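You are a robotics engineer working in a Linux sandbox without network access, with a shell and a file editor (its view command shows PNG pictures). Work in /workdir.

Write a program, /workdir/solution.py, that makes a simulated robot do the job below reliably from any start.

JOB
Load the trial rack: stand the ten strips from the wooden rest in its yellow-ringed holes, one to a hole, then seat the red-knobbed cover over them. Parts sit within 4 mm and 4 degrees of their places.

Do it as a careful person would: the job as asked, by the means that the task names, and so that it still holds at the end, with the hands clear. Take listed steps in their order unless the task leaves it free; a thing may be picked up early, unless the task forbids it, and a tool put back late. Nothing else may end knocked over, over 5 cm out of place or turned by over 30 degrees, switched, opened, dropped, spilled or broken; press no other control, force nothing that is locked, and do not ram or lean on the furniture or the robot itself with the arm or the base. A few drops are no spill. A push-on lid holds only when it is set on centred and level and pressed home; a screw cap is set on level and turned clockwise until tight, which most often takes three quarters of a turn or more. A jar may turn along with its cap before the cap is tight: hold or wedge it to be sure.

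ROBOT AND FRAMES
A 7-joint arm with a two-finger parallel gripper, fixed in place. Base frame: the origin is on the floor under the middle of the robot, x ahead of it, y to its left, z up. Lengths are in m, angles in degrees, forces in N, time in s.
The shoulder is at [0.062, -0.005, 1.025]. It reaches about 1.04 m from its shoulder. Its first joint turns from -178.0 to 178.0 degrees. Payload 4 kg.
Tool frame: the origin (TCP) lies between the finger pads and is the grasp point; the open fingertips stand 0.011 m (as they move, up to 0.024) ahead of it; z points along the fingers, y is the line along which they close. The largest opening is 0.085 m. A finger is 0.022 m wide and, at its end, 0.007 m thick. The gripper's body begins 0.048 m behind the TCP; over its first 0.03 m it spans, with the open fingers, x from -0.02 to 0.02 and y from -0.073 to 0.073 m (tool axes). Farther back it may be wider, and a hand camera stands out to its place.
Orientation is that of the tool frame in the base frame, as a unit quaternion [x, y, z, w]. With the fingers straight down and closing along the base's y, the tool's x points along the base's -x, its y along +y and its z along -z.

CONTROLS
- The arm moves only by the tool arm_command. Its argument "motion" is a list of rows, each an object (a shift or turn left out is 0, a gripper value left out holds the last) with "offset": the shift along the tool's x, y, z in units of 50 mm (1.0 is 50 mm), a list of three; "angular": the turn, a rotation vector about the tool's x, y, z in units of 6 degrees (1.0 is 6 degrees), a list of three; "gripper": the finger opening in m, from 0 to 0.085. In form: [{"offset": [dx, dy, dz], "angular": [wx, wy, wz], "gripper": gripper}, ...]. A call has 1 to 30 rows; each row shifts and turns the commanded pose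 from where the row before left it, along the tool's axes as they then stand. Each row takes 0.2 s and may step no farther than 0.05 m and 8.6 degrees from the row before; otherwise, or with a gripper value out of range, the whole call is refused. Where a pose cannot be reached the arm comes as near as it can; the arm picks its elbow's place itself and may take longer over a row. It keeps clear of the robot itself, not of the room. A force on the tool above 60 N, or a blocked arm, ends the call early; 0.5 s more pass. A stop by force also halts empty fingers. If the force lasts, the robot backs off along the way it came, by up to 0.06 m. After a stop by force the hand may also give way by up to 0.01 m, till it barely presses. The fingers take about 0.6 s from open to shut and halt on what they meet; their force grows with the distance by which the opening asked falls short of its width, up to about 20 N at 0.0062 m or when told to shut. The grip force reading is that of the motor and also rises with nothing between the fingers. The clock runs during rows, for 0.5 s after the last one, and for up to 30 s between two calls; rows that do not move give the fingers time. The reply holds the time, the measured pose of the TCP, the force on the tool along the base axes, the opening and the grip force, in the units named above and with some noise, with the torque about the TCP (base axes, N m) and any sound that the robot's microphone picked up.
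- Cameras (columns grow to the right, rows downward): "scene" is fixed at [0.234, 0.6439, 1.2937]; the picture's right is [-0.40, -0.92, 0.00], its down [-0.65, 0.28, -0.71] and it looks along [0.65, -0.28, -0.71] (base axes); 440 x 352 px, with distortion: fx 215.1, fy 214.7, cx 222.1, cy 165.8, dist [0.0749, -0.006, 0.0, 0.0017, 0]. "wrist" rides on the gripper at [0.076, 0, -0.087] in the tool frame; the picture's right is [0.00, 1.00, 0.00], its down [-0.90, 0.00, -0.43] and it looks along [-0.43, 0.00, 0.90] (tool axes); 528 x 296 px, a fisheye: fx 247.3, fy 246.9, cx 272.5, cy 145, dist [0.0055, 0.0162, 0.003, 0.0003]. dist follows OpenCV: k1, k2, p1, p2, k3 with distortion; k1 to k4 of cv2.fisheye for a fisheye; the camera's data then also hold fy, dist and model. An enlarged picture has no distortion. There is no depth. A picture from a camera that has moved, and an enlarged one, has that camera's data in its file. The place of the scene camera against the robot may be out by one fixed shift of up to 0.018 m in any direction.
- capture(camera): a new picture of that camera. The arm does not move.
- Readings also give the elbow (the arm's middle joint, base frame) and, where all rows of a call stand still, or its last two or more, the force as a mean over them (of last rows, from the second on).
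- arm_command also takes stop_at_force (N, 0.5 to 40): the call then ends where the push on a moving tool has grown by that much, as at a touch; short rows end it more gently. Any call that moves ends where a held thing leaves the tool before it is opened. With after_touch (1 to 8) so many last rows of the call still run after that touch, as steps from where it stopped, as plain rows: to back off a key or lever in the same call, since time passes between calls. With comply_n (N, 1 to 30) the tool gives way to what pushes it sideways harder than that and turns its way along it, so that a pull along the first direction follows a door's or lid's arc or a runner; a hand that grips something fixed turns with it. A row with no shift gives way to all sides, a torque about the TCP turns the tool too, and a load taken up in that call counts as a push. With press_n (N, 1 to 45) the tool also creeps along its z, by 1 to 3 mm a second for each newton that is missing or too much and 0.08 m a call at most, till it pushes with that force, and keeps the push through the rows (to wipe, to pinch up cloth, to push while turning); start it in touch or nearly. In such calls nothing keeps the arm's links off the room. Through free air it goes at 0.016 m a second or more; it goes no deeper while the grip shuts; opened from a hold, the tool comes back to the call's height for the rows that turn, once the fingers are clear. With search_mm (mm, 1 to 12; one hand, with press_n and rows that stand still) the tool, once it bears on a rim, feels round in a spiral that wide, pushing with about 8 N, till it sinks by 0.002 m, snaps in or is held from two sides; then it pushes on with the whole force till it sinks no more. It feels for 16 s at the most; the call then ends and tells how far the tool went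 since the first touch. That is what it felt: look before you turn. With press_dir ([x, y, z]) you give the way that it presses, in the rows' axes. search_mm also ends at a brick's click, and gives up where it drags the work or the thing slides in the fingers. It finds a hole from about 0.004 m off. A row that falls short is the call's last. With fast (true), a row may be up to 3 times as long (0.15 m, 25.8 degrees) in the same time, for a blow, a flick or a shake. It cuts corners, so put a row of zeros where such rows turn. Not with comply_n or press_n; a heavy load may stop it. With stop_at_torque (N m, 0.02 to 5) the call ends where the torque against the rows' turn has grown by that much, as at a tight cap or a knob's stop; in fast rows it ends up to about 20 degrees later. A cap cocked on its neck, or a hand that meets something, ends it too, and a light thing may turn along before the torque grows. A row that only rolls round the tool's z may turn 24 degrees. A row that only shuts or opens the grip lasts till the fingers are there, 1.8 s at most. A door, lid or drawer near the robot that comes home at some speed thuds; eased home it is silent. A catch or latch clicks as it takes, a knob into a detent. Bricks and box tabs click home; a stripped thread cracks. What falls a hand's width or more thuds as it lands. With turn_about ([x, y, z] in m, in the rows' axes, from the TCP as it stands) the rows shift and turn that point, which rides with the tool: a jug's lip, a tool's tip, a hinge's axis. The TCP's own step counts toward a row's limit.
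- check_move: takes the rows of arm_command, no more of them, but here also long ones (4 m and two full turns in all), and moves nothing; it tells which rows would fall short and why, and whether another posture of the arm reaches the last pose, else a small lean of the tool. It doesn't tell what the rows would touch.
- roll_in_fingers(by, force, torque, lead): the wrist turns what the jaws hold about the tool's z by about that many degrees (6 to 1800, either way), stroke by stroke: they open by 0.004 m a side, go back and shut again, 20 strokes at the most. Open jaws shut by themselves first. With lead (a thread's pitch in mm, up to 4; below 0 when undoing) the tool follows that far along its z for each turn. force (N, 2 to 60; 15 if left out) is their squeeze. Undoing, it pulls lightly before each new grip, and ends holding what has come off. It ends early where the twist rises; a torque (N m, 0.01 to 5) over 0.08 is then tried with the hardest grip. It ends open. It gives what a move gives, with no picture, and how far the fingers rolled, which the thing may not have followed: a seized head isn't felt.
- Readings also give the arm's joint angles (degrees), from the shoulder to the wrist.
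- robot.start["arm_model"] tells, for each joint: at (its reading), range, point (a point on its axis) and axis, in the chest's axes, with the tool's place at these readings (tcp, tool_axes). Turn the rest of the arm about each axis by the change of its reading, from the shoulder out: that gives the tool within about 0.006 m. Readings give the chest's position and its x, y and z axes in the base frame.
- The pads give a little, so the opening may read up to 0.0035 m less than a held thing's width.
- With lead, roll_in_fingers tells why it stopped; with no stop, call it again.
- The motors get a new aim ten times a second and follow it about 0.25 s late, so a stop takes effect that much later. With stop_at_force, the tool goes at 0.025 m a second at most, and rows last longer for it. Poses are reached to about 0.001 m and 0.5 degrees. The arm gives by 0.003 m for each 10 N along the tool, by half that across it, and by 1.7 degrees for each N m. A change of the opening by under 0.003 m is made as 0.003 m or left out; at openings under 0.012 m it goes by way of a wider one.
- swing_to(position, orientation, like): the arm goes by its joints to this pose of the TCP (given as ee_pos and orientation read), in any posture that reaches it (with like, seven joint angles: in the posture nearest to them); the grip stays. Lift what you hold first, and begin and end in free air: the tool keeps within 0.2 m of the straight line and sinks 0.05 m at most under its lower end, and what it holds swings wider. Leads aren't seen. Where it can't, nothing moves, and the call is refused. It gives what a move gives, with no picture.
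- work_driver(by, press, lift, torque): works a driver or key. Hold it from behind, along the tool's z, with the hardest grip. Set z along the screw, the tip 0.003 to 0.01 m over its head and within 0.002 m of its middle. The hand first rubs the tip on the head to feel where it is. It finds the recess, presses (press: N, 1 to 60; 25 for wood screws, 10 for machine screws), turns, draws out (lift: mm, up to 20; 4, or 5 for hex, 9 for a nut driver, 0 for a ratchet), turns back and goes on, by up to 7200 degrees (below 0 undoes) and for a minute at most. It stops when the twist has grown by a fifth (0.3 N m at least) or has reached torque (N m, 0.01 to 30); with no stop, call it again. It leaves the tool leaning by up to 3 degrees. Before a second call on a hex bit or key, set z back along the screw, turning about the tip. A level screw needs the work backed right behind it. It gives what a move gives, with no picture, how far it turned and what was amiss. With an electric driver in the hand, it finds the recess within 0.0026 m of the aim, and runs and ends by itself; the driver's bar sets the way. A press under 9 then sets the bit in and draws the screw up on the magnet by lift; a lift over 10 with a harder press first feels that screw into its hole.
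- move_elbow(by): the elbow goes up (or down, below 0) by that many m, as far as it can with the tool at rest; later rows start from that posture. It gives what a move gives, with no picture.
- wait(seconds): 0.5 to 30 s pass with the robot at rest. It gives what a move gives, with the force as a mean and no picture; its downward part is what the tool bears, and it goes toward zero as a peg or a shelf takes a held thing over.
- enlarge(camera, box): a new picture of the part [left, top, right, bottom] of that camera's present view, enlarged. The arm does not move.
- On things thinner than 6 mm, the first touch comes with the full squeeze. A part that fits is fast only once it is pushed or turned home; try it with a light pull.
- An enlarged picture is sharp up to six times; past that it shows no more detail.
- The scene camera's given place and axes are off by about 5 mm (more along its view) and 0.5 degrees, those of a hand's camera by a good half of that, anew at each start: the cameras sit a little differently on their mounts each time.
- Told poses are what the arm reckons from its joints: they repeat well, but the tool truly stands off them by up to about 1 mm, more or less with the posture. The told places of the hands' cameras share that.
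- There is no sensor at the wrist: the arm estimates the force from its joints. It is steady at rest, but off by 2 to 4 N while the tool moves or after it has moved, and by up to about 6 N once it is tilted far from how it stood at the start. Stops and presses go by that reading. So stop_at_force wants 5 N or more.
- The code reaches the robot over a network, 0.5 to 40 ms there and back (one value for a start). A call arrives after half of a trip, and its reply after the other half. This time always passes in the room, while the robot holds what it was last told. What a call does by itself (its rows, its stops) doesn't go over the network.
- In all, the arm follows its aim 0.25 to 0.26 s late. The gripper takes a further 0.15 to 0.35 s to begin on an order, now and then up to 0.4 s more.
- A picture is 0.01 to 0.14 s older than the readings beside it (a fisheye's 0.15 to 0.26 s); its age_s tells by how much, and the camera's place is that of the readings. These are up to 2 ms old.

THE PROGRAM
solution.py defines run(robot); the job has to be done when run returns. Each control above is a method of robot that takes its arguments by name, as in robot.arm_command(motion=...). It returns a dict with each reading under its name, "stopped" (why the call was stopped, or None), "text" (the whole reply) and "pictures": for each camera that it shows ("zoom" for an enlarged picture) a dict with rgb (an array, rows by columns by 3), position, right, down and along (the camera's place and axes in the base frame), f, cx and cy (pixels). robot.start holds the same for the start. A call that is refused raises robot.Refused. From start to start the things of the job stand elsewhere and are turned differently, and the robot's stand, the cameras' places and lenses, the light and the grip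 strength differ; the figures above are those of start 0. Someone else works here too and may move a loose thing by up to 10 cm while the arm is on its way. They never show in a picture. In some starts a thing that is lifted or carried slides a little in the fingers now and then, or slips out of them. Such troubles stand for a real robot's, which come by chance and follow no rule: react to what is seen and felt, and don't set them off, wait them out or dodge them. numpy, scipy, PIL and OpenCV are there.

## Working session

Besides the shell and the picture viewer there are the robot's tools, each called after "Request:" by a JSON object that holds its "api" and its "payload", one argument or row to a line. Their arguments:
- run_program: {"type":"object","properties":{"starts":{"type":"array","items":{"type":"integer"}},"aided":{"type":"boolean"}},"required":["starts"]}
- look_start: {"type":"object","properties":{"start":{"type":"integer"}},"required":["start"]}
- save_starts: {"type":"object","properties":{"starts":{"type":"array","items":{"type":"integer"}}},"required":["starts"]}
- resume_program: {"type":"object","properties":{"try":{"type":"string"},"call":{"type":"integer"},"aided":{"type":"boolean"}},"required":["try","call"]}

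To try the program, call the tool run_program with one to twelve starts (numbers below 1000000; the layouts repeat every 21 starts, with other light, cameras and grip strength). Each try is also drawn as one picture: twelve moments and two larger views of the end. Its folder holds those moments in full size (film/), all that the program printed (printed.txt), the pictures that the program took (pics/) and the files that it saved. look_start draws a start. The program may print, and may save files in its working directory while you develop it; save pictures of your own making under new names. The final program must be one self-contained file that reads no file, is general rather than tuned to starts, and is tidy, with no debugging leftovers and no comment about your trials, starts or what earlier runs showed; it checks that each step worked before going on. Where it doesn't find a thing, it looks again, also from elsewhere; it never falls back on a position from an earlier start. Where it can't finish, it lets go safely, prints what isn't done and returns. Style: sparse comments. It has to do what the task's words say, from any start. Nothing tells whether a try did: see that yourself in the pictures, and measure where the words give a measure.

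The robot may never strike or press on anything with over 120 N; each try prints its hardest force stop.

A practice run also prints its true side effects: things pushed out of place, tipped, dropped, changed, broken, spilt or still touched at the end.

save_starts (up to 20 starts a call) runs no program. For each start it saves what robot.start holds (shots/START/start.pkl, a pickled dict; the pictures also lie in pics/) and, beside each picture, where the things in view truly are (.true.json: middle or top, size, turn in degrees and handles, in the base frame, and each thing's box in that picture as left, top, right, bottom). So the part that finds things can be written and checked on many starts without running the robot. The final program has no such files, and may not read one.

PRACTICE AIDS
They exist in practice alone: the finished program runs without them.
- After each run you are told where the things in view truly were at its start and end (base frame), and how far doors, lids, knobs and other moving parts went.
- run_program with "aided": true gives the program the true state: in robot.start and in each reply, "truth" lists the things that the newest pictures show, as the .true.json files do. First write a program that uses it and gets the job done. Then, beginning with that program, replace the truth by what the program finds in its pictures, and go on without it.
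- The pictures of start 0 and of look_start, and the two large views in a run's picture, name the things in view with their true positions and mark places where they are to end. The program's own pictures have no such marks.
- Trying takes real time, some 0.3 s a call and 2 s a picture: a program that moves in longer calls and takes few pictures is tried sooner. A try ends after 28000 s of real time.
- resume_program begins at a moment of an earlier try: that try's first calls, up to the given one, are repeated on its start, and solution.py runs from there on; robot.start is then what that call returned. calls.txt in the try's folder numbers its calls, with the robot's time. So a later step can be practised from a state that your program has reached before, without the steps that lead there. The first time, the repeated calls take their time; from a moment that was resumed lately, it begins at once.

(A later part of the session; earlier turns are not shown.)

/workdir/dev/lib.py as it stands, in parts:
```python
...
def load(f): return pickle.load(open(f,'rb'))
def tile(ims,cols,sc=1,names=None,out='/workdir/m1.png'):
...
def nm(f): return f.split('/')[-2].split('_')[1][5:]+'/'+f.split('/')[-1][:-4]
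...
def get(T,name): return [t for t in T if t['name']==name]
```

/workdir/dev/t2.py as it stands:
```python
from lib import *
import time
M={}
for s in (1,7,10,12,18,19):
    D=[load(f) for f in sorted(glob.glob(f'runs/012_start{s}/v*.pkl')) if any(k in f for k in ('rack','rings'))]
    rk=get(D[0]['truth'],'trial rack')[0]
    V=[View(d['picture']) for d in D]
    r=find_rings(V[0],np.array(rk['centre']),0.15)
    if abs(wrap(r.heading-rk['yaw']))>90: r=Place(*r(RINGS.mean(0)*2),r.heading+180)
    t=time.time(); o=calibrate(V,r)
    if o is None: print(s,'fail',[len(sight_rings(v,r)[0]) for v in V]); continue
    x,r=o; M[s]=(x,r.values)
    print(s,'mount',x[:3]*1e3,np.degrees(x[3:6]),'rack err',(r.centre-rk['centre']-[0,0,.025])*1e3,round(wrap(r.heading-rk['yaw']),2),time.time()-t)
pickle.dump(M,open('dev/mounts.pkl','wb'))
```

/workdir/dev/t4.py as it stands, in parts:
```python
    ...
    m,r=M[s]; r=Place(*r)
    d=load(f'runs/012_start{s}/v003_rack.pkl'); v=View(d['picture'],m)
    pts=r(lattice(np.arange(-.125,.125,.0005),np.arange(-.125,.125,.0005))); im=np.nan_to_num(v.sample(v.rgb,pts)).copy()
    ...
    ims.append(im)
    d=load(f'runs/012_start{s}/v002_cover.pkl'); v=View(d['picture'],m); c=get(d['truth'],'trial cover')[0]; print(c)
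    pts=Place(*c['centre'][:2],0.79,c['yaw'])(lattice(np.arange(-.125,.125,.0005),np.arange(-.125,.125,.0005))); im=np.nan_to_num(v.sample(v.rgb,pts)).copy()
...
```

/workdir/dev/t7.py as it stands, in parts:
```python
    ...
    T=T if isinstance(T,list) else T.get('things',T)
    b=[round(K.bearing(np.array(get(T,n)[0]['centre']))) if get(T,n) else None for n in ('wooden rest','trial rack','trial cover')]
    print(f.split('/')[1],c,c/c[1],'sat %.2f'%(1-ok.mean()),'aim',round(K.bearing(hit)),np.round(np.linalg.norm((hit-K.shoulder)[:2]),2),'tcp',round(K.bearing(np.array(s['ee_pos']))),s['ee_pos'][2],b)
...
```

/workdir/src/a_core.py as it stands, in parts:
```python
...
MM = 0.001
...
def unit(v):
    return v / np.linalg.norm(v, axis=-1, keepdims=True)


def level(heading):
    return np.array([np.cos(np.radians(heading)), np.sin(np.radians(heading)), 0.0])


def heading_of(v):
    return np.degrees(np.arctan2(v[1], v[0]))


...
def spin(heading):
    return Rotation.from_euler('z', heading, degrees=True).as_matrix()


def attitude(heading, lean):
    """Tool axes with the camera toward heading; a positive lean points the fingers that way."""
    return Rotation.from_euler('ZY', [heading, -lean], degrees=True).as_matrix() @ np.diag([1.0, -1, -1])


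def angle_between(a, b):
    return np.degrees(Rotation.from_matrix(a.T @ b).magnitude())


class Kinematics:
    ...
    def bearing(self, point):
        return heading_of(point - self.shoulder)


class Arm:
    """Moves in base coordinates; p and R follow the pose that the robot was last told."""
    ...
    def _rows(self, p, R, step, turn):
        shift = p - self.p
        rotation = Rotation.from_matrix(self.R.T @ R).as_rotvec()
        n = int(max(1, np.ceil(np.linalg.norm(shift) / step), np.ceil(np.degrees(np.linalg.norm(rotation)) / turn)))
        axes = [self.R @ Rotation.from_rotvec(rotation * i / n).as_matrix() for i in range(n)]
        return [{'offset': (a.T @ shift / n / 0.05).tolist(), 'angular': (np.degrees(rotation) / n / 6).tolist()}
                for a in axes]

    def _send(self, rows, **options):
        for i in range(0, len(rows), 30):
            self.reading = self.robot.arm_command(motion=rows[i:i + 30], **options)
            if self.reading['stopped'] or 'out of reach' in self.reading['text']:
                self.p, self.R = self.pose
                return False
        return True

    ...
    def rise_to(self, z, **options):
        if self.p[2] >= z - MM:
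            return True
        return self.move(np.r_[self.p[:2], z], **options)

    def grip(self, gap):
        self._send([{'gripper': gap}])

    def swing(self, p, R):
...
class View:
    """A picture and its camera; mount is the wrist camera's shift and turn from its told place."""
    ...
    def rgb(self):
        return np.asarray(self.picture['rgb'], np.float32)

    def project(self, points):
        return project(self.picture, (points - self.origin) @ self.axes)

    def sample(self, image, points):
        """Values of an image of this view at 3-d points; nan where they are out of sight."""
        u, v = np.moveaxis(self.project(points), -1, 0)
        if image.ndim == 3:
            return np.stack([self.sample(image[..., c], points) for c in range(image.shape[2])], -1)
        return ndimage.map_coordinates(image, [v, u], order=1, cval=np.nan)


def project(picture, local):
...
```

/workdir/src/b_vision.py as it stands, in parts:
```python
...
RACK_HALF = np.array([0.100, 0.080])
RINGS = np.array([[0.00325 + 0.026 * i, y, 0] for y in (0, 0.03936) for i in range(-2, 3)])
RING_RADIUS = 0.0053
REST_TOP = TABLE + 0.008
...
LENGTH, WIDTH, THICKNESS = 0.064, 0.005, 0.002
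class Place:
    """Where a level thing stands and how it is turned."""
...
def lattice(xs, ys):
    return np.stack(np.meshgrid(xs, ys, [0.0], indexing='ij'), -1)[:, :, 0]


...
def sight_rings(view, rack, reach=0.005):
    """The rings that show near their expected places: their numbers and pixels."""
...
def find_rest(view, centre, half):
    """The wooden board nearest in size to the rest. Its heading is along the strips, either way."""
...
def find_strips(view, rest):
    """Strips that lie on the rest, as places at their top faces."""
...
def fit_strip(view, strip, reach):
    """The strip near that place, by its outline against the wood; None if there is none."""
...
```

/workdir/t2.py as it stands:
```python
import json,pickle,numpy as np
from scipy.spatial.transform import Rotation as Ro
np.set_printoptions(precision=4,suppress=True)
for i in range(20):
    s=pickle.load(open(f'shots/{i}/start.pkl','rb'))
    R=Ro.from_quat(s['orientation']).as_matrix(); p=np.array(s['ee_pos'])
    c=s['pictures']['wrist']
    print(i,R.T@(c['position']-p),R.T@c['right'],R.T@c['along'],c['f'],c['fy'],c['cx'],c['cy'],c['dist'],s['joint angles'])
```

View /workdir/m1.png

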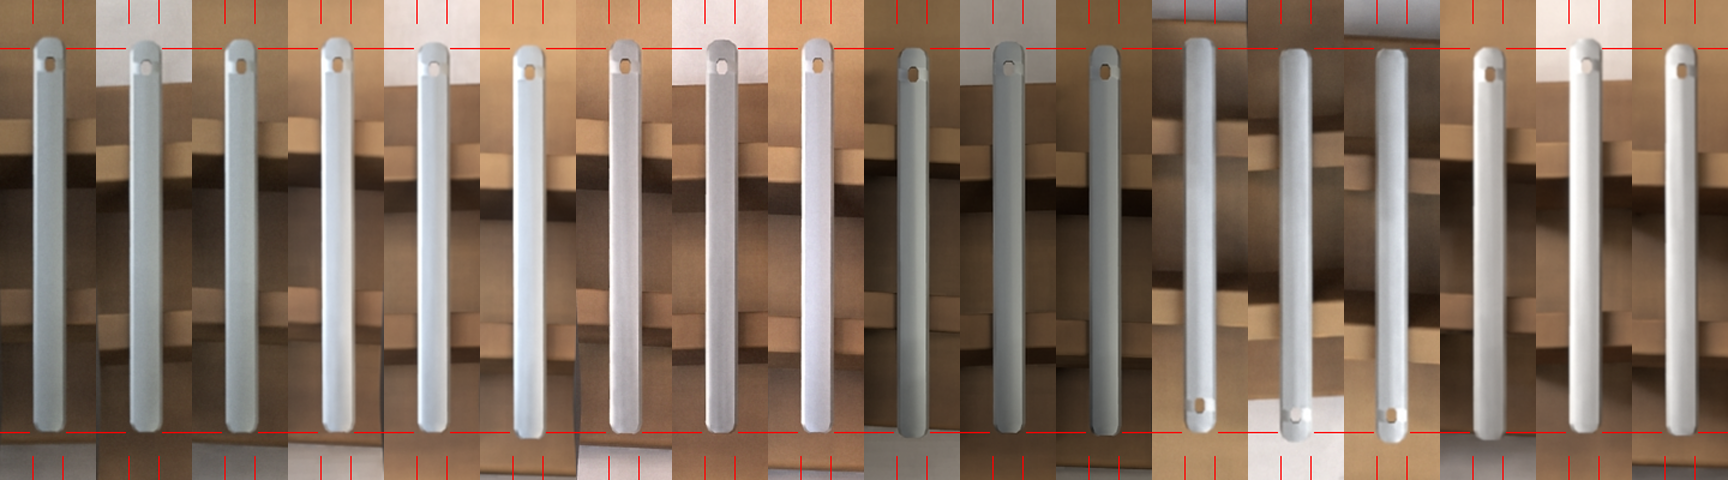

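```bash
cd /workdir && cat > dev/t8.py <<'EOF'
from lib import *
M=load('dev/mounts.pkl')
def ends(v,y):
    s=np.arange(-.037,.037,.0001); P=np.nan_to_num(v.sample(v.rgb,y(lattice(s,np.linspace(-.001,.001,5))))).mean(1)
    g=np.linalg.norm(ndimage.gaussian_filter1d(P,2.5,axis=0,order=1),axis=1)
    a=s[(s<-.0305)][g[s<-.0305].argmax()]; b=s[s>.0305][g[s>.0305].argmax()]
    t=np.arange(-.005,.005,.00005); P=np.nan_to_num(v.sample(v.rgb,y(lattice(np.linspace(-.003,.003,9),t)))).mean(0)
    g=np.linalg.norm(ndimage.gaussian_filter1d(P,3,axis=0,order=1),axis=1)
    c=t[t<-.002][g[t<-.002].argmax()]; d=t[t>.002][g[t>.002].argmax()]
    return np.array([b-a,d-c])*1e3
for s in (1,7,10,12,18,19):
    m,r=M[s]
    d=load(f'runs/012_start{s}/v006_rest.pkl'); c=get(d['truth'],'wooden rest')[0]
    v=View(d['picture'],m); r=find_rest(v,np.array(c['centre']),0.2); St=find_strips(v,r)
    print(s,'top',np.median([ends(v,x) for x in St],0),'range',v.origin[2]-.78,end=' | ')
    for f in sorted(glob.glob(f'runs/012_start{s}/v*hover.pkl')):
        d=load(f); v=View(d['picture'],m); x=min(St,key=lambda x:np.linalg.norm(x.centre-d['strip']['centre']))
        y=fit_strip(v,x,0.006); print(ends(v,y),end=' ')
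    print('range',v.origin[2]-.78)
print(get(d['truth'],'test strip')[0])
EOF
python3 dev/t8.py
```

```text
1 top [64.8   5.25] range 0.2699789395748182 | [65.6   4.95] [65.2   5.45] [65.5  5.4] range 0.16612159512695424
7 top [64.3  5.3] range 0.27217071447971297 | [65.6  5.4] [64.9  4.9] [65.4  5. ] range 0.16940264538307714
10 top [64.8   4.92] range 0.26757140571988325 | [62.7   4.85] [65.4   4.85] [65.6   4.85] range 0.16368494404034584
12 top [64.7   4.87] range 0.2761950609543309 | [65.1   4.75] [65.2  4.8] [64.9  4.8] range 0.1729973542393074
18 top [64.4   4.95] range 0.26881522165617056 | [65.7  4.9] [65.5   5.45] [65.6   5.35] range 0.1651390525831743
19 top [64.8   5.32] range 0.2764469479545304 | [65.3  5. ] [65.7   4.95] [65.1  4.9] range 0.1736733503988106
{'name': 'test strip', 'centre': [0.556, 0.051, 0.779], 'size': [0.064, 0.005, 0.002], 'yaw': -7.0, 'tilt': 0, 'foot_top_z': [0.778, 0.78]}
```

```bash
cd /workdir && cat > dev/t9.py <<'EOF'
from lib import *
M=load('dev/mounts.pkl')
def edge(v,P,axis,sign,half,other):
    s=np.arange(half-.005,half+.005,.00005); t=np.linspace(-other,other,60)
    pts=lattice(sign*s,t) if axis==0 else lattice(t,sign*s).transpose(1,0,2)
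    L=np.nanmedian(v.sample(v.rgb.mean(2),P(pts)),1); g=ndimage.gaussian_filter1d(L,3,order=1)
    return sign*s[g.argmax()]*1e3
for s in (1,7,10,12,18,19):
    m,r=M[s]; r=Place(*r)
    d=load(f'runs/012_start{s}/v003_rack.pkl'); v=View(d['picture'],m)
    w,uv=sight_rings(v,r)
    o=least_squares(lambda x:(View(v.picture,x).project(r(RINGS)[w])-uv).ravel(),m,x_scale='jac'); v=View(v.picture,o.x)
    e=np.array([edge(v,r,0,-1,.1,.06),edge(v,r,0,1,.1,.06),edge(v,r,1,-1,.08,.08),edge(v,r,1,1,.08,.08)])
    d=load(f'runs/012_start{s}/v002_cover.pkl'); v=View(d['picture'],m); c=get(d['truth'],'trial cover')[0]; P=Place(*c['centre'][:2],0.79,c['yaw'])
    k=np.array([edge(v,P,0,-1,.105,.06),edge(v,P,0,1,.105,.06),edge(v,P,1,-1,.085,.08),edge(v,P,1,1,.085,.08)])
    print(s,e,'size',e[1]-e[0],e[3]-e[2],'cover',k,k[1]-k[0],k[3]-k[2])
EOF
python3 dev/t9.py
```

```text
1 [-100.95  101.15  -81.05   80.65] size 202.09999999999866 161.6999999999987 cover [-106.    104.85  -83.65   87.05] 210.84999999999877 170.69999999999882
7 [-100.7   100.85  -80.9    80.8 ] size 201.54999999999873 161.6999999999987 cover [-105.95  103.9   -82.4    86.35] 209.8499999999989 168.74999999999903
10 [-101.05  101.15  -80.95   80.8 ] size 202.19999999999865 161.7499999999987 cover [-105.1   105.85  -84.1    86.1 ] 210.94999999999877 170.19999999999888
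12 [-101.1  101.   -81.1   81. ] size 202.09999999999866 162.09999999999866 cover [-105.15  105.6   -85.15   85.55] 210.7499999999988 170.69999999999882
18 [-100.8   100.9   -81.05   80.7 ] size 201.6999999999987 161.7499999999987 cover [-104.2   105.4   -83.65   85.1 ] 209.59999999999894 168.74999999999903
19 [-100.65  100.95  -80.8    80.45] size 201.59999999999872 161.24999999999875 cover [-104.95  104.45  -87.55   82.1 ] 209.39999999999895 169.64999999999895
```

```bash
cd /workdir && sed -i 's/0.00325 + 0.026 \* i, y, 0\] for y in (0, 0.03936)/0.0032 + 0.02575 * i, y, 0] for y in (0, 0.039)/; s/^RING_RADIUS = 0.0053/RING_RADIUS = 0.00525/' src/b_vision.py && python3 dev/t2.py && python3 dev/t8.py && python3 dev/t5.py | grep -v '^[0-9]' && cat > dev/t10.py <<'EOF'
from lib import *
M=load('dev/mounts.pkl'); ims=[]; names=[]; H=[]
for s in (1,7,10,12,18,19):
    m,r=M[s]
    for f in sorted(glob.glob(f'runs/012_start{s}/v*.pkl')):
        d=load(f); v=View(d['picture'],m); p,R=d['pose']
        if 'hover' in f:
            y=fit_strip(v,Place(*d['strip']['centre'][:2],0.78,d['strip']['yaw']),0.006)
        if 'gripped' in f:
            mid=R.T@(y.centre-p); mid[1]=0; A=R.T@spin(y.heading); ax=unit(A[:,0]*[1,0,1]); A=np.column_stack([ax,np.cross(A[:,2],ax),A[:,2]])
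        if 'over' in f:
            L=lattice(np.arange(-.04,.04,.0002),np.arange(-.008,.008,.0002))
            im=np.nan_to_num(v.sample(v.rgb,p+(mid+L@A.T)@R.T)).copy()
            im=im*min(3,110/im.mean())
            for a in (40,360): im[a,:15]=im[a,-15:]=(255,0,0)
            im[:10,[27,52]]=im[-10:,[27,52]]=(255,0,0)
            ims.append(im); names.append(nm(f)[:7]); H.append((s,f,mid,A))
pickle.dump(H,open('dev/held.pkl','wb'))
tile(ims[:20],10,2,names)
EOF
python3 dev/t10.py
```

```text
1 mount [-2.   -0.36  1.91] [ 0.06  0.09 -0.01] rack err [-0.49  0.27  0.05] 0.55 0.1828596591949463
7 mount [-2.25 -1.3  -1.33] [ 0.28  0.12 -0.21] rack err [-1.29 -0.3  -0.15] -0.17 0.1519637107849121
10 mount [1.77 0.59 3.62] [-0.17  0.01 -0.  ] rack err [ 0.65 -0.81  0.07] -0.49 0.17668604850769043
12 mount [ 0.91 -1.31 -5.12] [ 0.06 -0.1  -0.04] rack err [ 0.11 -0.07  0.  ] 0.13 0.17464208602905273
18 mount [-1.8  -0.68  2.23] [0.08 0.08 0.13] rack err [0.06 0.68 0.02] 0.14 0.17467236518859863
19 mount [-1.45 -0.71 -5.13] [-0.11 -0.21 -0.21] rack err [-0.09  0.24 -0.01] 0.63 0.18139052391052246
1 top [64.3   5.25] range 0.2677866567900702 | [64.8  4.9] [64.4   5.35] [64.6   5.35] range 0.16402190780825698
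7 top [64.05  5.27] range 0.2699183315656928 | [64.8   5.35] [64.1  4.9] [64.6   4.95] range 0.1672854868080449
10 top [64.3  4.9] range 0.2653931281227977 | [64.7  4.8] [64.7  4.8] [64.8  4.8] range 0.16159722037699398
12 top [64.2   4.87] range 0.2738973158341653 | [64.2  4.7] [64.4   4.75] [64.1   4.75] range 0.17078055407107529
18 top [64.2  4.9] range 0.266562021987105 | [64.9   4.85] [64.6   5.35] [64.7  5.3] range 0.16303140954326978
19 top [64.35  5.3 ] range 0.2741168473635187 | [64.5   4.95] [64.8  4.9] [64.3   4.85] range 0.1714213071777978
{'name': 'test strip', 'centre': [0.556, 0.051, 0.779], 'size': [0.064, 0.005, 0.002], 'yaw': -7.0, 'tilt': 0, 'foot_top_z': [0.778, 0.78]}
   10 [-1.42  0.32  0.51] [0.62 0.31 0.33] 0.5128614902496338
     hover [-1.   -0.11  0.71] [-1.38  0.52  0.71]
     hover [-1.86  0.48  0.46] [-1.79  1.41 -0.29]
     hover [-0.66  0.44  0.46] [-1.12  0.73  0.21]
   10 [-0.25 -0.77 -0.18] [0.58 0.25 0.34] 0.43424057960510254
     hover [-0.14 -0.49 -0.43] [ 0.15 -1.86 -0.93]
     hover [-0.03 -0.95 -0.43] [ 0.33 -2.68 -0.43]
     hover [ 0.52 -0.99  0.32] [-0.07 -2.2   0.07]
   10 [ 0.87 -0.07 -0.24] [0.33 0.31 0.25] 0.45549631118774414
     hover [ 0.09  0.28 -0.39] [ 0.54  0.35 -0.39]
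     hover [ 0.48 -0.1  -0.14] [-0.04  0.41  0.11]
     hover [ 1.09 -0.3  -0.39] [ 0.86  0.07 -0.39]
   10 [-0.21 -0.3   0.1 ] [0.33 0.19 0.3 ] 0.4615206718444824
     hover [-0.02 -0.18  0.5 ] [-0.26  0.75  0.25]
     hover [-0.29 -0.22 -0.25] [-0.14 -0.29 -0.25]
     hover [ 0.12 -0.3   0.25] [ 0.42 -0.37  0.25]
   10 [ 0.07  0.78 -0.12] [0.51 0.29 0.3 ] 0.5135507583618164
     hover [ 0.95  1.35 -0.52] [ 0.87  0.78 -0.52]
     hover [-0.22  0.58 -0.02] [-0.15 -0.15 -0.02]
     hover [-0.1   0.68 -0.27] [-0.7   0.39 -0.52]
   10 [-0.58  0.7   0.19] [0.41 0.33 0.3 ] 0.4423096179962158
     hover [ 0.19  0.16 -0.06] [-0.04  0.3  -0.06]
     hover [-1.23  0.6   0.44] [-0.7  -0.63  0.19]
     hover [-0.62  0.28 -0.06] [-1.37 -0.52 -0.31]Traceback (most recent call last):
  File "/workdir/dev/t10.py", line 13, in <module>
    im=np.nan_to_num(v.sample(v.rgb,p+(mid+L@A.T)@R.T)).copy()
                                       ^^^
NameError: name 'mid' is not defined. Did you mean: 'id'?
```

View /workdir/m1.png

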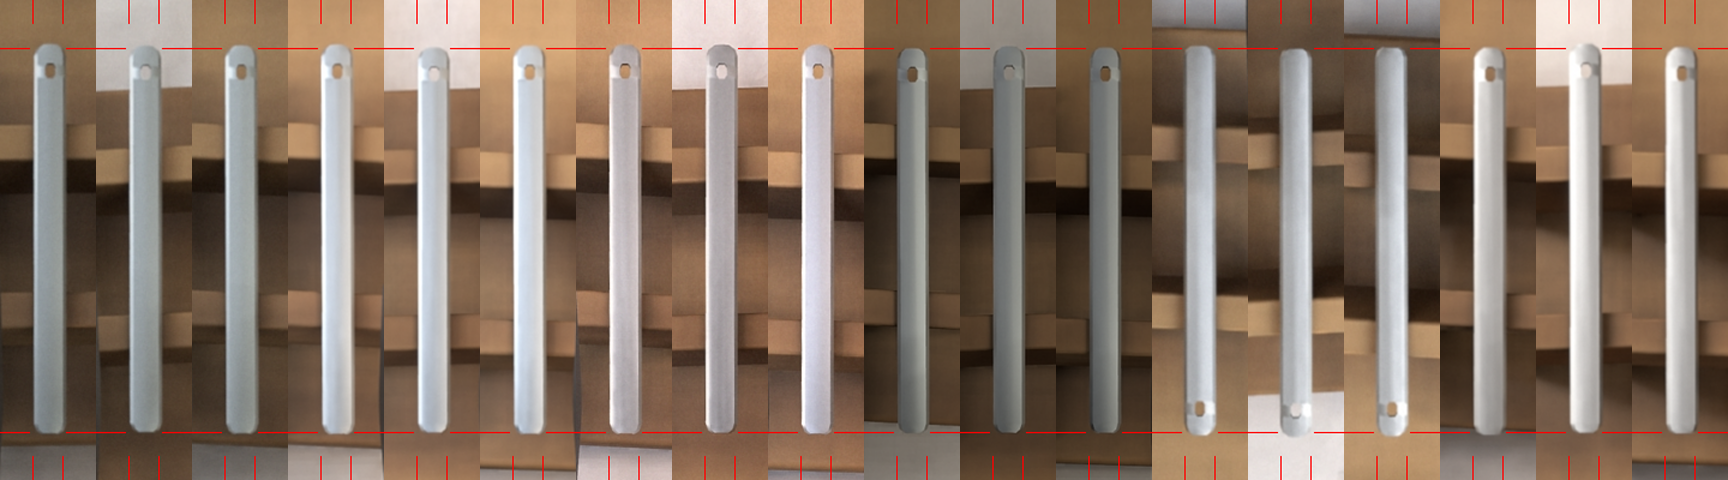

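```bash
cd /workdir && sed -i "s/if 'over' in f:/if '_over.' in f:/" dev/t10.py && python3 dev/t10.py
```

```text
(no output)
```

View /workdir/m1.png

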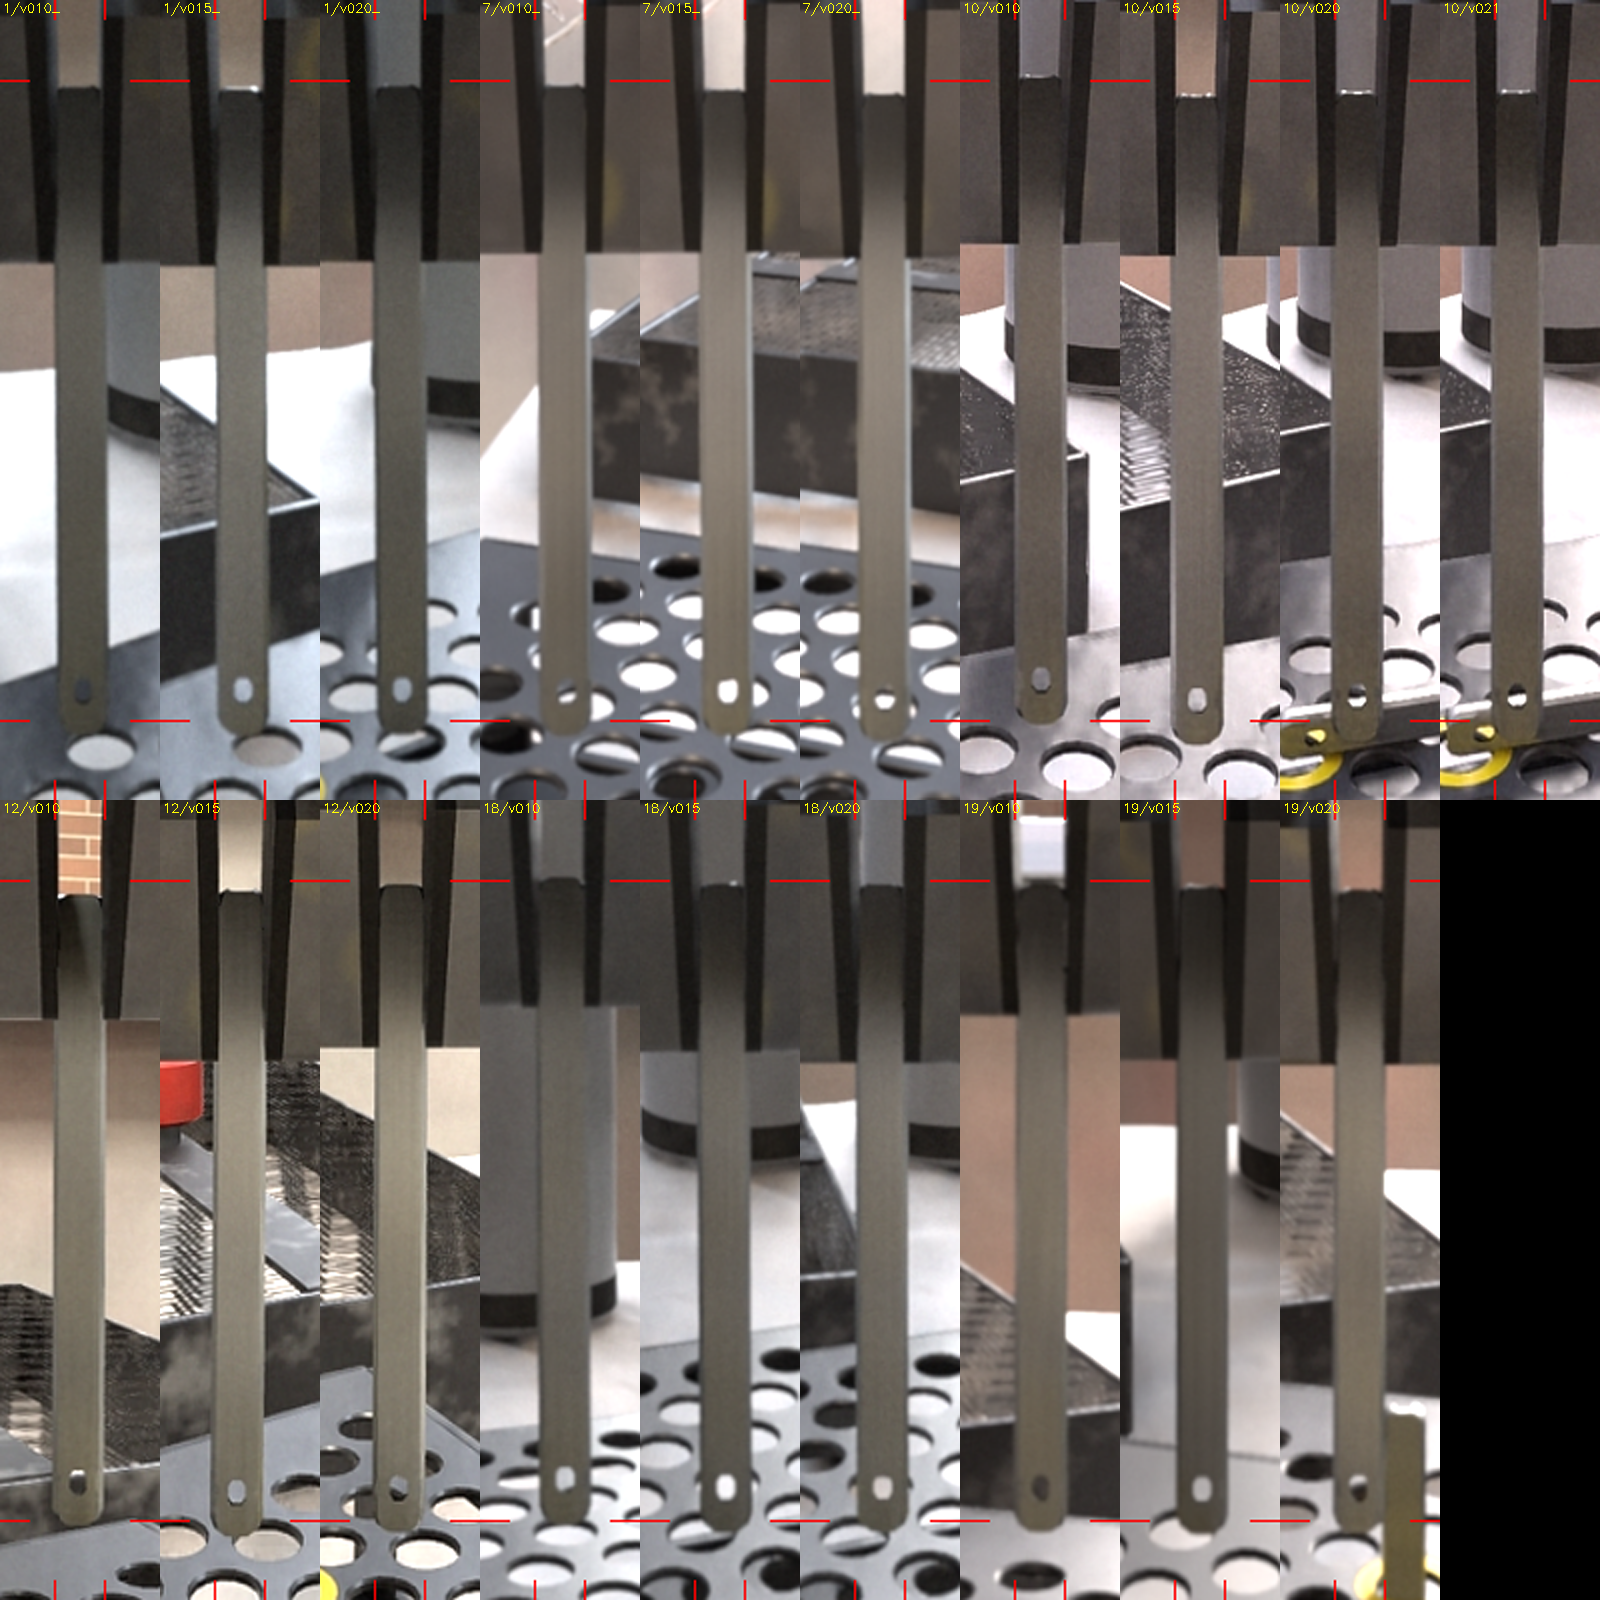

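```bash
cd /workdir && cat >> src/b_vision.py <<'EOF'


def track_rack(view, rack):
    """The rack as this view has it, if its rings show about where they were; else None."""
    which, uv = sight_rings(view, rack)
    if len(which) < 2:
        return None

    def misfit(x):
        pixels = view.project(Place(*x)(RINGS)[which]) - uv
        return np.r_[pixels.ravel() / 0.25, (x - rack.values) / [0.01, 0.01, 0.002, 1.0]]

    fit = least_squares(misfit, rack.values, x_scale='jac', loss='soft_l1')
    return Place(*fit.x) if fit.cost < 10 + 3 * len(which) else None


class Held:
    """A strip between the pads, in tool axes: the held end of its face, and the way along it."""

    def __init__(self, end, along):
        self.end, self.along = end, unit(along)
        self.normal = unit(np.cross([0, 1, 0], self.along))
        self.axes = np.column_stack([self.along, np.cross(self.normal, self.along), self.normal])
        self.tip = self([LENGTH, 0, -THICKNESS / 2])
        self.lean = np.degrees(np.arctan2(self.along[2], self.along[0]))

    def __call__(self, local):
        return self.end + np.asarray(local) @ self.axes.T


class Edges:
    """How clear an edge is at points of a flat patch, from 0 to 1. Places are in mm."""

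    def __init__(self, view, to_base, along, across):
        self.corner = np.array([along[0], across[0]])
        patch = view.sample(view.rgb, to_base(lattice(np.arange(*along, 0.1), np.arange(*across, 0.1)) * MM))
        patch = np.log(np.nan_to_num(patch) + 12)
        self.slopes = np.stack([ndimage.gaussian_filter(patch, (2.5, 2.5, 0), order) for order in
                                ((1, 0, 0), (0, 1, 0))], -1)

    def __call__(self, points, normals):
        index = np.rint((points - self.corner) * 10).astype(int)
        i, j = np.moveaxis(np.clip(index, 0, np.array(self.slopes.shape[:2]) - 1), -1, 0)
        slope = np.linalg.norm((self.slopes[i, j] * np.asarray(normals)[..., None, :]).sum(-1), axis=-1)
        return slope / (slope + 0.03)


def measure_held(view, pose, held):
    """The strip as it now lies between the pads; None if it does not show."""
    p, R = pose
    edges = Edges(view, lambda local: p + held(local) @ R.T, (-12, 80), (-8, 8))
    flat = lambda s, t: np.stack(np.broadcast_arrays(s, t), -1)

    s = np.arange(20, 58.0)
    near, far = np.meshgrid(np.arange(-2, 2, 0.1), np.arange(-4, 4, 0.1))
    middle = near[..., None] + (far - near)[..., None] * s / 64
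    sides = sum(edges(flat(s, middle + t), [0, 1]).mean(-1) for t in (-2.45, 2.45)) / 2
    sides -= sum(edges(flat(s, middle + t), [0, 1]).mean(-1) for t in (-1.2, 0, 1.2)) / 6
    near, far = near.flat[sides.argmax()], far.flat[sides.argmax()]
    line = lambda s: near + (far - near) * s / 64

    s = np.arange(-10, 78, 0.1)[:, None]
    crossing = edges(flat(s, line(s) + np.linspace(-1.4, 1.4, 8)), [1, 0]).mean(1)
    before = lambda a, b: np.array([crossing[(s[:, 0] > at + a) & (s[:, 0] < at + b)].max(initial=0) for at in s[:, 0]])
    ends = np.where(s[:, 0] < 9, crossing - before(0.8, 8), -1)
    end = s[ends.argmax(), 0]

    arc = np.array([level(a)[:2] for a in range(-60, 61, 15)])
    eye = np.array([level(a)[:2] for a in range(0, 360, 30)])
    axis = flat(s, line(s))
    tips = edges(axis + [-2.5, 0] + 2.5 * arc, arc).mean(1) + 0.7 * edges(axis + [-4.3, 0] + [1.15, 0.85] * eye, eye).mean(1)
    tips = np.where(s[:, 0] > 45, tips - before(-16, -6.5), -1)
    tip = s[tips.argmax(), 0]
    print('      sides %.2f end %.2f tip %.2f'%(sides.max(),ends.max(),tips.max()),np.array([near,far,end,tip-64]))
    if sides.max() < 0.2 or ends.max() < 0.08 or tips.max() < 0.2:
        return None

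    eyepoint = (view.origin - p) @ R
    rays = unit(held(np.array([[end, line(end), 0], [tip, line(tip), 0]]) * MM) - eyepoint)

    def moved(x):
        along = held.axes @ [1, x[3], x[4]]
        return Held(held(x[:3]) + 0.006 * (held.along - unit(along)), along)

    def misfit(x):
        off = np.cross(moved(x)([[0, 0, -0.3 * MM], [LENGTH, 0, -0.3 * MM]]) - eyepoint, rays)
        return np.r_[off.ravel() / (0.15 * MM), x[2] / (0.5 * MM), x[4] / 0.04]

    return moved(least_squares(misfit, np.zeros(5), x_scale='jac').x)
EOF
cat > dev/t11.py <<'EOF'
from lib import *
import time
M=load('dev/mounts.pkl'); ims=[]; names=[]
bad={(1,20),(7,10),(10,10),(12,10)}
for s,f,mid,A in load('dev/held.pkl'):
    m,r=M[s]; r=Place(*r); d=load(f); v=View(d['picture'],m); p,R=d['pose']
    h0=Held(mid-0.032*A[:,0],A[:,0]); t=time.time()
    h=measure_held(v,(p,R),h0); r2=track_rack(v,r); t=time.time()-t
    if h is None or r2 is None: print(nm(f),h,r2); continue
    ring=min(r2(RINGS),key=lambda q:np.linalg.norm(q-d['hole']))
    off=(p+R@h.tip-ring); F=spin(heading_of(R[:,0]))
    print(nm(f),'MISS' if (s,int(f.split('/v')[1][:3])) in bad else '    ','off(back,side,up)',off@F*1e3,'lean %.1f -> %.1f'%(h0.lean,h.lean),'dn %.2f'%((h.tip-h0.tip)@h0.normal*1e3),'rack',(r2.values-r.values)*[1e3,1e3,1e3,1],len(sight_rings(v,r)[0]),'%.2fs'%t)
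    L=lattice(np.arange(-.008,.072,.0002),np.arange(-.008,.008,.0002))
    im=np.nan_to_num(v.sample(v.rgb,p+h(L)@R.T)).copy(); im=im*min(3,110/im.mean())
    for a in (40,360): im[a,:22]=im[a,-22:]=(255,0,0)
    im[::10,[27,52]]=(255,0,0)
    ims.append(im); names.append(nm(f)[:7])
tile(ims[:20],19,1.2,names)
EOF
python3 dev/t11.py
```

```text
      sides 0.75 end 0.71 tip 0.83 [ -0.3   0.3 -10.    1.8]
1/v010_over <S.Held object at 0x7f69b9301fd0> None
      sides 0.66 end 0.66 tip 1.06 [-0.2  0.1  1.   1.3]
1/v015_over      off(back,side,up) [-1.54 -0.16 19.88] lean 45.2 -> 44.5 dn 0.73 rack [-0.02 -1.39  0.45  0.06] 3 0.19s
      sides 0.70 end 0.75 tip 1.14 [ -0.7   0.3 -10.    1.2]
1/v020_over MISS off(back,side,up) [22.8   2.11 34.5 ] lean 45.0 -> 24.9 dn 23.49 rack [-0.7  -0.63 -0.35 -0.02] 3 0.18s
      sides 0.63 end 0.73 tip 0.94 [0.2 0.7 0.5 1.6]
7/v010_over MISS off(back,side,up) [-0.61 -1.36 19.52] lean 44.9 -> 42.9 dn 2.08 rack [-0.68 -0.87  0.14  0.02] 3 0.17s
      sides 0.63 end 0.66 tip 1.15 [0.5 0.6 0.9 1.5]
7/v015_over      off(back,side,up) [-0.24 -0.92 18.47] lean 45.0 -> 43.8 dn 1.23 rack [-0.6  -0.62  0.01  0.15] 4 0.17s
      sides 0.64 end 0.63 tip 0.76 [ 1.  -0.2  1.3  2.1]
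7/v020_over      off(back,side,up) [ 0.09 -0.17 19.76] lean 45.1 -> 43.6 dn 1.57 rack [-0.47 -0.21 -0.55  0.06] 5 0.13s
      sides 0.64 end 0.60 tip 1.06 [-0.4  0.1 -0.3  0.2]
10/v010_over MISS off(back,side,up) [ 0.23 -1.41 18.61] lean 45.2 -> 44.2 dn 1.03 rack [ 0.24 -0.08  0.91  0.09] 2 0.12s
      sides 0.56 end 0.65 tip 1.26 [-0.5 -0.4  1.6  2.4]
10/v015_over      off(back,side,up) [ 1.15 -2.39 17.69] lean 45.2 -> 43.8 dn 1.48 rack [-0.05  0.12  0.45  0.07] 3 0.16s
      sides 0.68 end 0.62 tip 0.94 [-0.8 -0.3  1.3  2.1]
10/v020_over      off(back,side,up) [ 1.04 -0.45 17.87] lean 45.0 -> 43.5 dn 1.48 rack [-0.96  1.33 -0.3   0.16] 4 0.18s
      sides 0.68 end 0.61 tip 1.05 [-0.4 -0.5  1.3  2.3]
10/v021_over      off(back,side,up) [ 0.42 -1.71 16.87] lean 45.0 -> 43.2 dn 1.79 rack [-0.36  0.08  0.7   0.13] 4 0.18s
      sides 0.62 end 0.48 tip 1.16 [-0.6 -0.1  1.5  0.9]
12/v010_over MISS off(back,side,up) [-3.46 -0.19 19.36] lean 30.0 -> 31.2 dn -1.20 rack [ 0.1  -2.02 -0.41  0.1 ] 3 0.17s
      sides 0.63 end 0.63 tip 1.11 [-0.3 -0.3  1.   1.6]
12/v015_over      off(back,side,up) [ 0.3  -0.03 19.44] lean 45.1 -> 43.9 dn 1.23 rack [-0.29 -0.64 -0.48  0.02] 4 0.15s
      sides 0.65 end 0.57 tip 0.89 [-0.2  0.2  0.4  1.2]
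12/v020_over      off(back,side,up) [ 0.6   0.86 19.66] lean 42.0 -> 40.4 dn 1.72 rack [-0.42 -1.13 -0.46  0.06] 5 0.14s
      sides 0.53 end 0.72 tip 1.12 [ 0.9  0.2 -9.7  0.5]
18/v010_over      off(back,side,up) [23.58  0.68 29.2 ] lean 32.8 -> 16.2 dn 23.48 rack [-0.57 -0.85  0.05 -0.01] 2 0.14s
      sides 0.70 end 0.64 tip 1.28 [0.  0.5 0.4 1.1]
18/v015_over      off(back,side,up) [ 1.66  0.29 19.14] lean 45.1 -> 43.8 dn 1.38 rack [-0.52 -0.37  0.2  -0.  ] 3 0.17s
      sides 0.70 end 0.84 tip 1.29 [ -0.1   0.2 -10.    1.1]
18/v020_over      off(back,side,up) [23.68  1.02 33.17] lean 45.3 -> 25.4 dn 23.14 rack [-0.41 -0.36  0.09  0.02] 4 0.16s
      sides 0.52 end 0.53 tip 1.20 [ 0.2 -0.1 -0.   1.1]
19/v010_over      off(back,side,up) [ 2.47 -0.48 20.25] lean 33.1 -> 30.2 dn 3.07 rack [ 0.25 -0.26 -0.38 -0.31] 2 0.14s
      sides 0.74 end 0.58 tip 1.36 [0.  0.2 0.7 1.3]
19/v015_over      off(back,side,up) [ 1.2   1.14 20.07] lean 44.8 -> 43.6 dn 1.23 rack [ 0.14 -0.48  0.1  -0.16] 3 0.15s
      sides 0.56 end 0.64 tip 1.06 [-0.1 -0.3  1.   1.2]
19/v020_over      off(back,side,up) [ 0.79  0.05 20.5 ] lean 42.0 -> 41.4 dn 0.62 rack [ 0.44 -0.05 -0.4   0.06] 4 0.16s
```

View /workdir/m1.png

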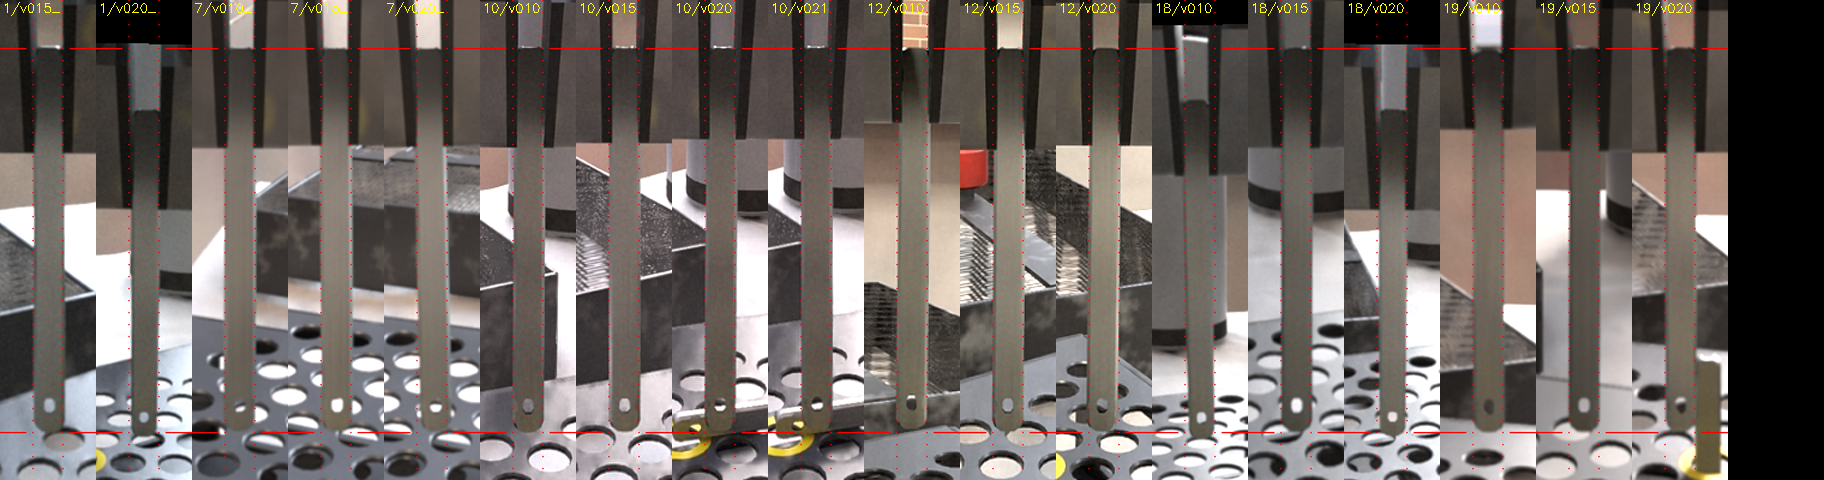

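```bash
cd /workdir && cat > src/d_settle.py <<'EOF'


def run(robot):
    arm=Arm(robot); K=arm.kinematics; log=[]
    rk=[t for t in robot.start['truth'] if t['name']=='trial rack'][0]
    c=np.array(rk['centre'])+[0,0,0.025]; b=K.bearing(c)
    R=attitude(b-110,-45); tip=np.array([0.04,0,0.06]); p=c-R@tip
    F=spin(b-110)
    def rep(tag):
        q,Q=arm.pose; log.append(f"{tag:8s} t {arm.reading['clock']:.1f} tip err {np.round((q+Q@tip-arm.p-arm.R@tip)@F*1e3,2)} rot {angle_between(Q,arm.R):.2f} F {np.round(arm.reading['wrist_force'],1)}")
    def still(n):
        for i in range(n): arm._send([{}]); rep('  still')
    def go(d,step,tag,**o):
        arm._send(arm._rows(arm.p+F@np.array(d)*MM,arm.R,step,7),**o); arm.p=arm.p+F@np.array(d)*MM; rep(tag)
    arm.rise_to(1.09); arm.grip(0.006)
    arm.swing(np.r_[p[:2],0.97],R); rep('swing'); still(2)
    go([0,0,(p[2]+0.02-0.97)*1e3],0.035,'down'); still(4)
    go([0,0,-16],0.01,'down16'); still(3)
    for d in ([0,1,0],[0,-0.5,0],[0,-0.5,0],[1,0,0],[-0.5,0,0],[0,0.3,0],[0,-2,0]):
        go(d,0.01,str(d)); still(2)
    for i in range(4): go([0,0,-2],0.001,'creep',stop_at_force=10)
    go([0,0,-30],0.005,'feel',stop_at_force=12); still(2)
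    log.append(arm.reading['text'])
    open('log.txt','w').write('\n'.join(log))
EOF
cat src/a_core.py src/d_settle.py > solution.py
```

```text
(no output)
```

Request:
{"api": "run_program", "payload": {
  "starts": [10,7],
  "aided": true
}}

```text
start 10: the program ran to its end; ended at 39 s after 42 calls; force stops 0; side effects: none; picture: runs/013_start10/film.png
truly, at the start (base frame, m): trial rack middle [0.724, 0.093, 0.775], turned 87.0 degrees; test strip middle [0.636, -0.167, 0.779], turned -36.0 degrees; test strip middle [0.619, -0.19, 0.779], turned -30.0 degrees; test strip middle [0.767, -0.153, 0.779], turned -35.0 degrees; test strip middle [0.75, -0.175, 0.779], turned -30.0 degrees; test strip middle [0.737, -0.2, 0.779], turned -31.0 degrees; test strip middle [0.719, -0.222, 0.779], turned -33.0 degrees; test strip middle [0.705, -0.246, 0.779], turned -36.0 degrees; trial cover middle [0.693, 0.366, 0.782], turned -83.0 degrees; wooden rest middle [0.693, -0.172, 0.764], turned -123.0 degrees
truly, at the end (base frame, m): trial rack middle [0.724, 0.093, 0.775], turned 87.0 degrees; trial cover middle [0.693, 0.366, 0.782], turned -83.0 degrees; top-up tub middle [0.93, 0.2, 0.775], turned 88.0 degrees; wooden rest middle [0.693, -0.172, 0.764], turned -123.0 degrees; digital scale middle [1.03, 0.0, 0.759], turned 90.0 degrees; enamel mug middle [0.965, 0.36, 0.79], turned 50.0 degrees; vacuum flask middle [0.87, 0.425, 0.876], turned 90.0 degrees; digital scale tare button middle [1.116, 0.055, 0.769], slid to -0.0 (shut 0.0, open 0.002); flask cup middle [0.87, 0.425, 0.982], turned 90.0 degrees; counting tub middle [1.1, 0.2, 0.775], turned 93.0 degrees
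truly, parts that move: digital scale tare button slides from 0 (shut) to 2 (open) mm: -0 at the start, -0 to -0 on the way, -0 at the end

start 7: the program ran to its end; ended at 36 s after 42 calls; force stops 0; side effects: none; picture: runs/013_start7/film.png
truly, at the start (base frame, m): trial rack middle [0.486, -0.47, 0.775], turned 84.0 degrees; test strip middle [0.327, -0.553, 0.779], turned -111.0 degrees; test strip middle [0.301, -0.541, 0.779], turned -114.0 degrees; test strip middle [0.277, -0.527, 0.779], turned -113.0 degrees; test strip middle [0.25, -0.519, 0.779], turned -115.0 degrees; test strip middle [0.225, -0.506, 0.779], turned -109.0 degrees; test strip middle [0.289, -0.644, 0.779], turned -114.0 degrees; test strip middle [0.263, -0.633, 0.779], turned -110.0 degrees; test strip middle [0.237, -0.624, 0.779], turned -110.0 degrees; test strip middle [0.212, -0.611, 0.779], turned -113.0 degrees; test strip middle [0.185, -0.602, 0.779], turned -115.0 degrees; trial cover middle [0.78, -0.478, 0.782], turned 81.0 degrees; wooden rest middle [0.257, -0.576, 0.764], turned 158.0 degrees; heaped strip middle [-0.073, -0.618, 0.754], turned -2.0 degrees; heaped strip middle [-0.08, -0.617, 0.759], turned 27.0 degrees; heaped strip middle [-0.084, -0.618, 0.757], turned -6.0 degrees
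truly, at the end (base frame, m): trial rack middle [0.486, -0.47, 0.775], turned 84.0 degrees; trial cover middle [0.78, -0.478, 0.782], turned 81.0 degrees; wooden rest middle [0.257, -0.576, 0.764], turned 158.0 degrees; top-up tub middle [0.6, -0.73, 0.775], turned -2.0 degrees; digital scale middle [0.4, -0.83, 0.759], turned 0.0 degrees; enamel mug middle [0.76, -0.765, 0.79], turned -40.0 degrees; vacuum flask middle [0.825, -0.67, 0.876], turned 0.0 degrees; flask cup middle [0.825, -0.67, 0.982], turned 0.0 degrees
```

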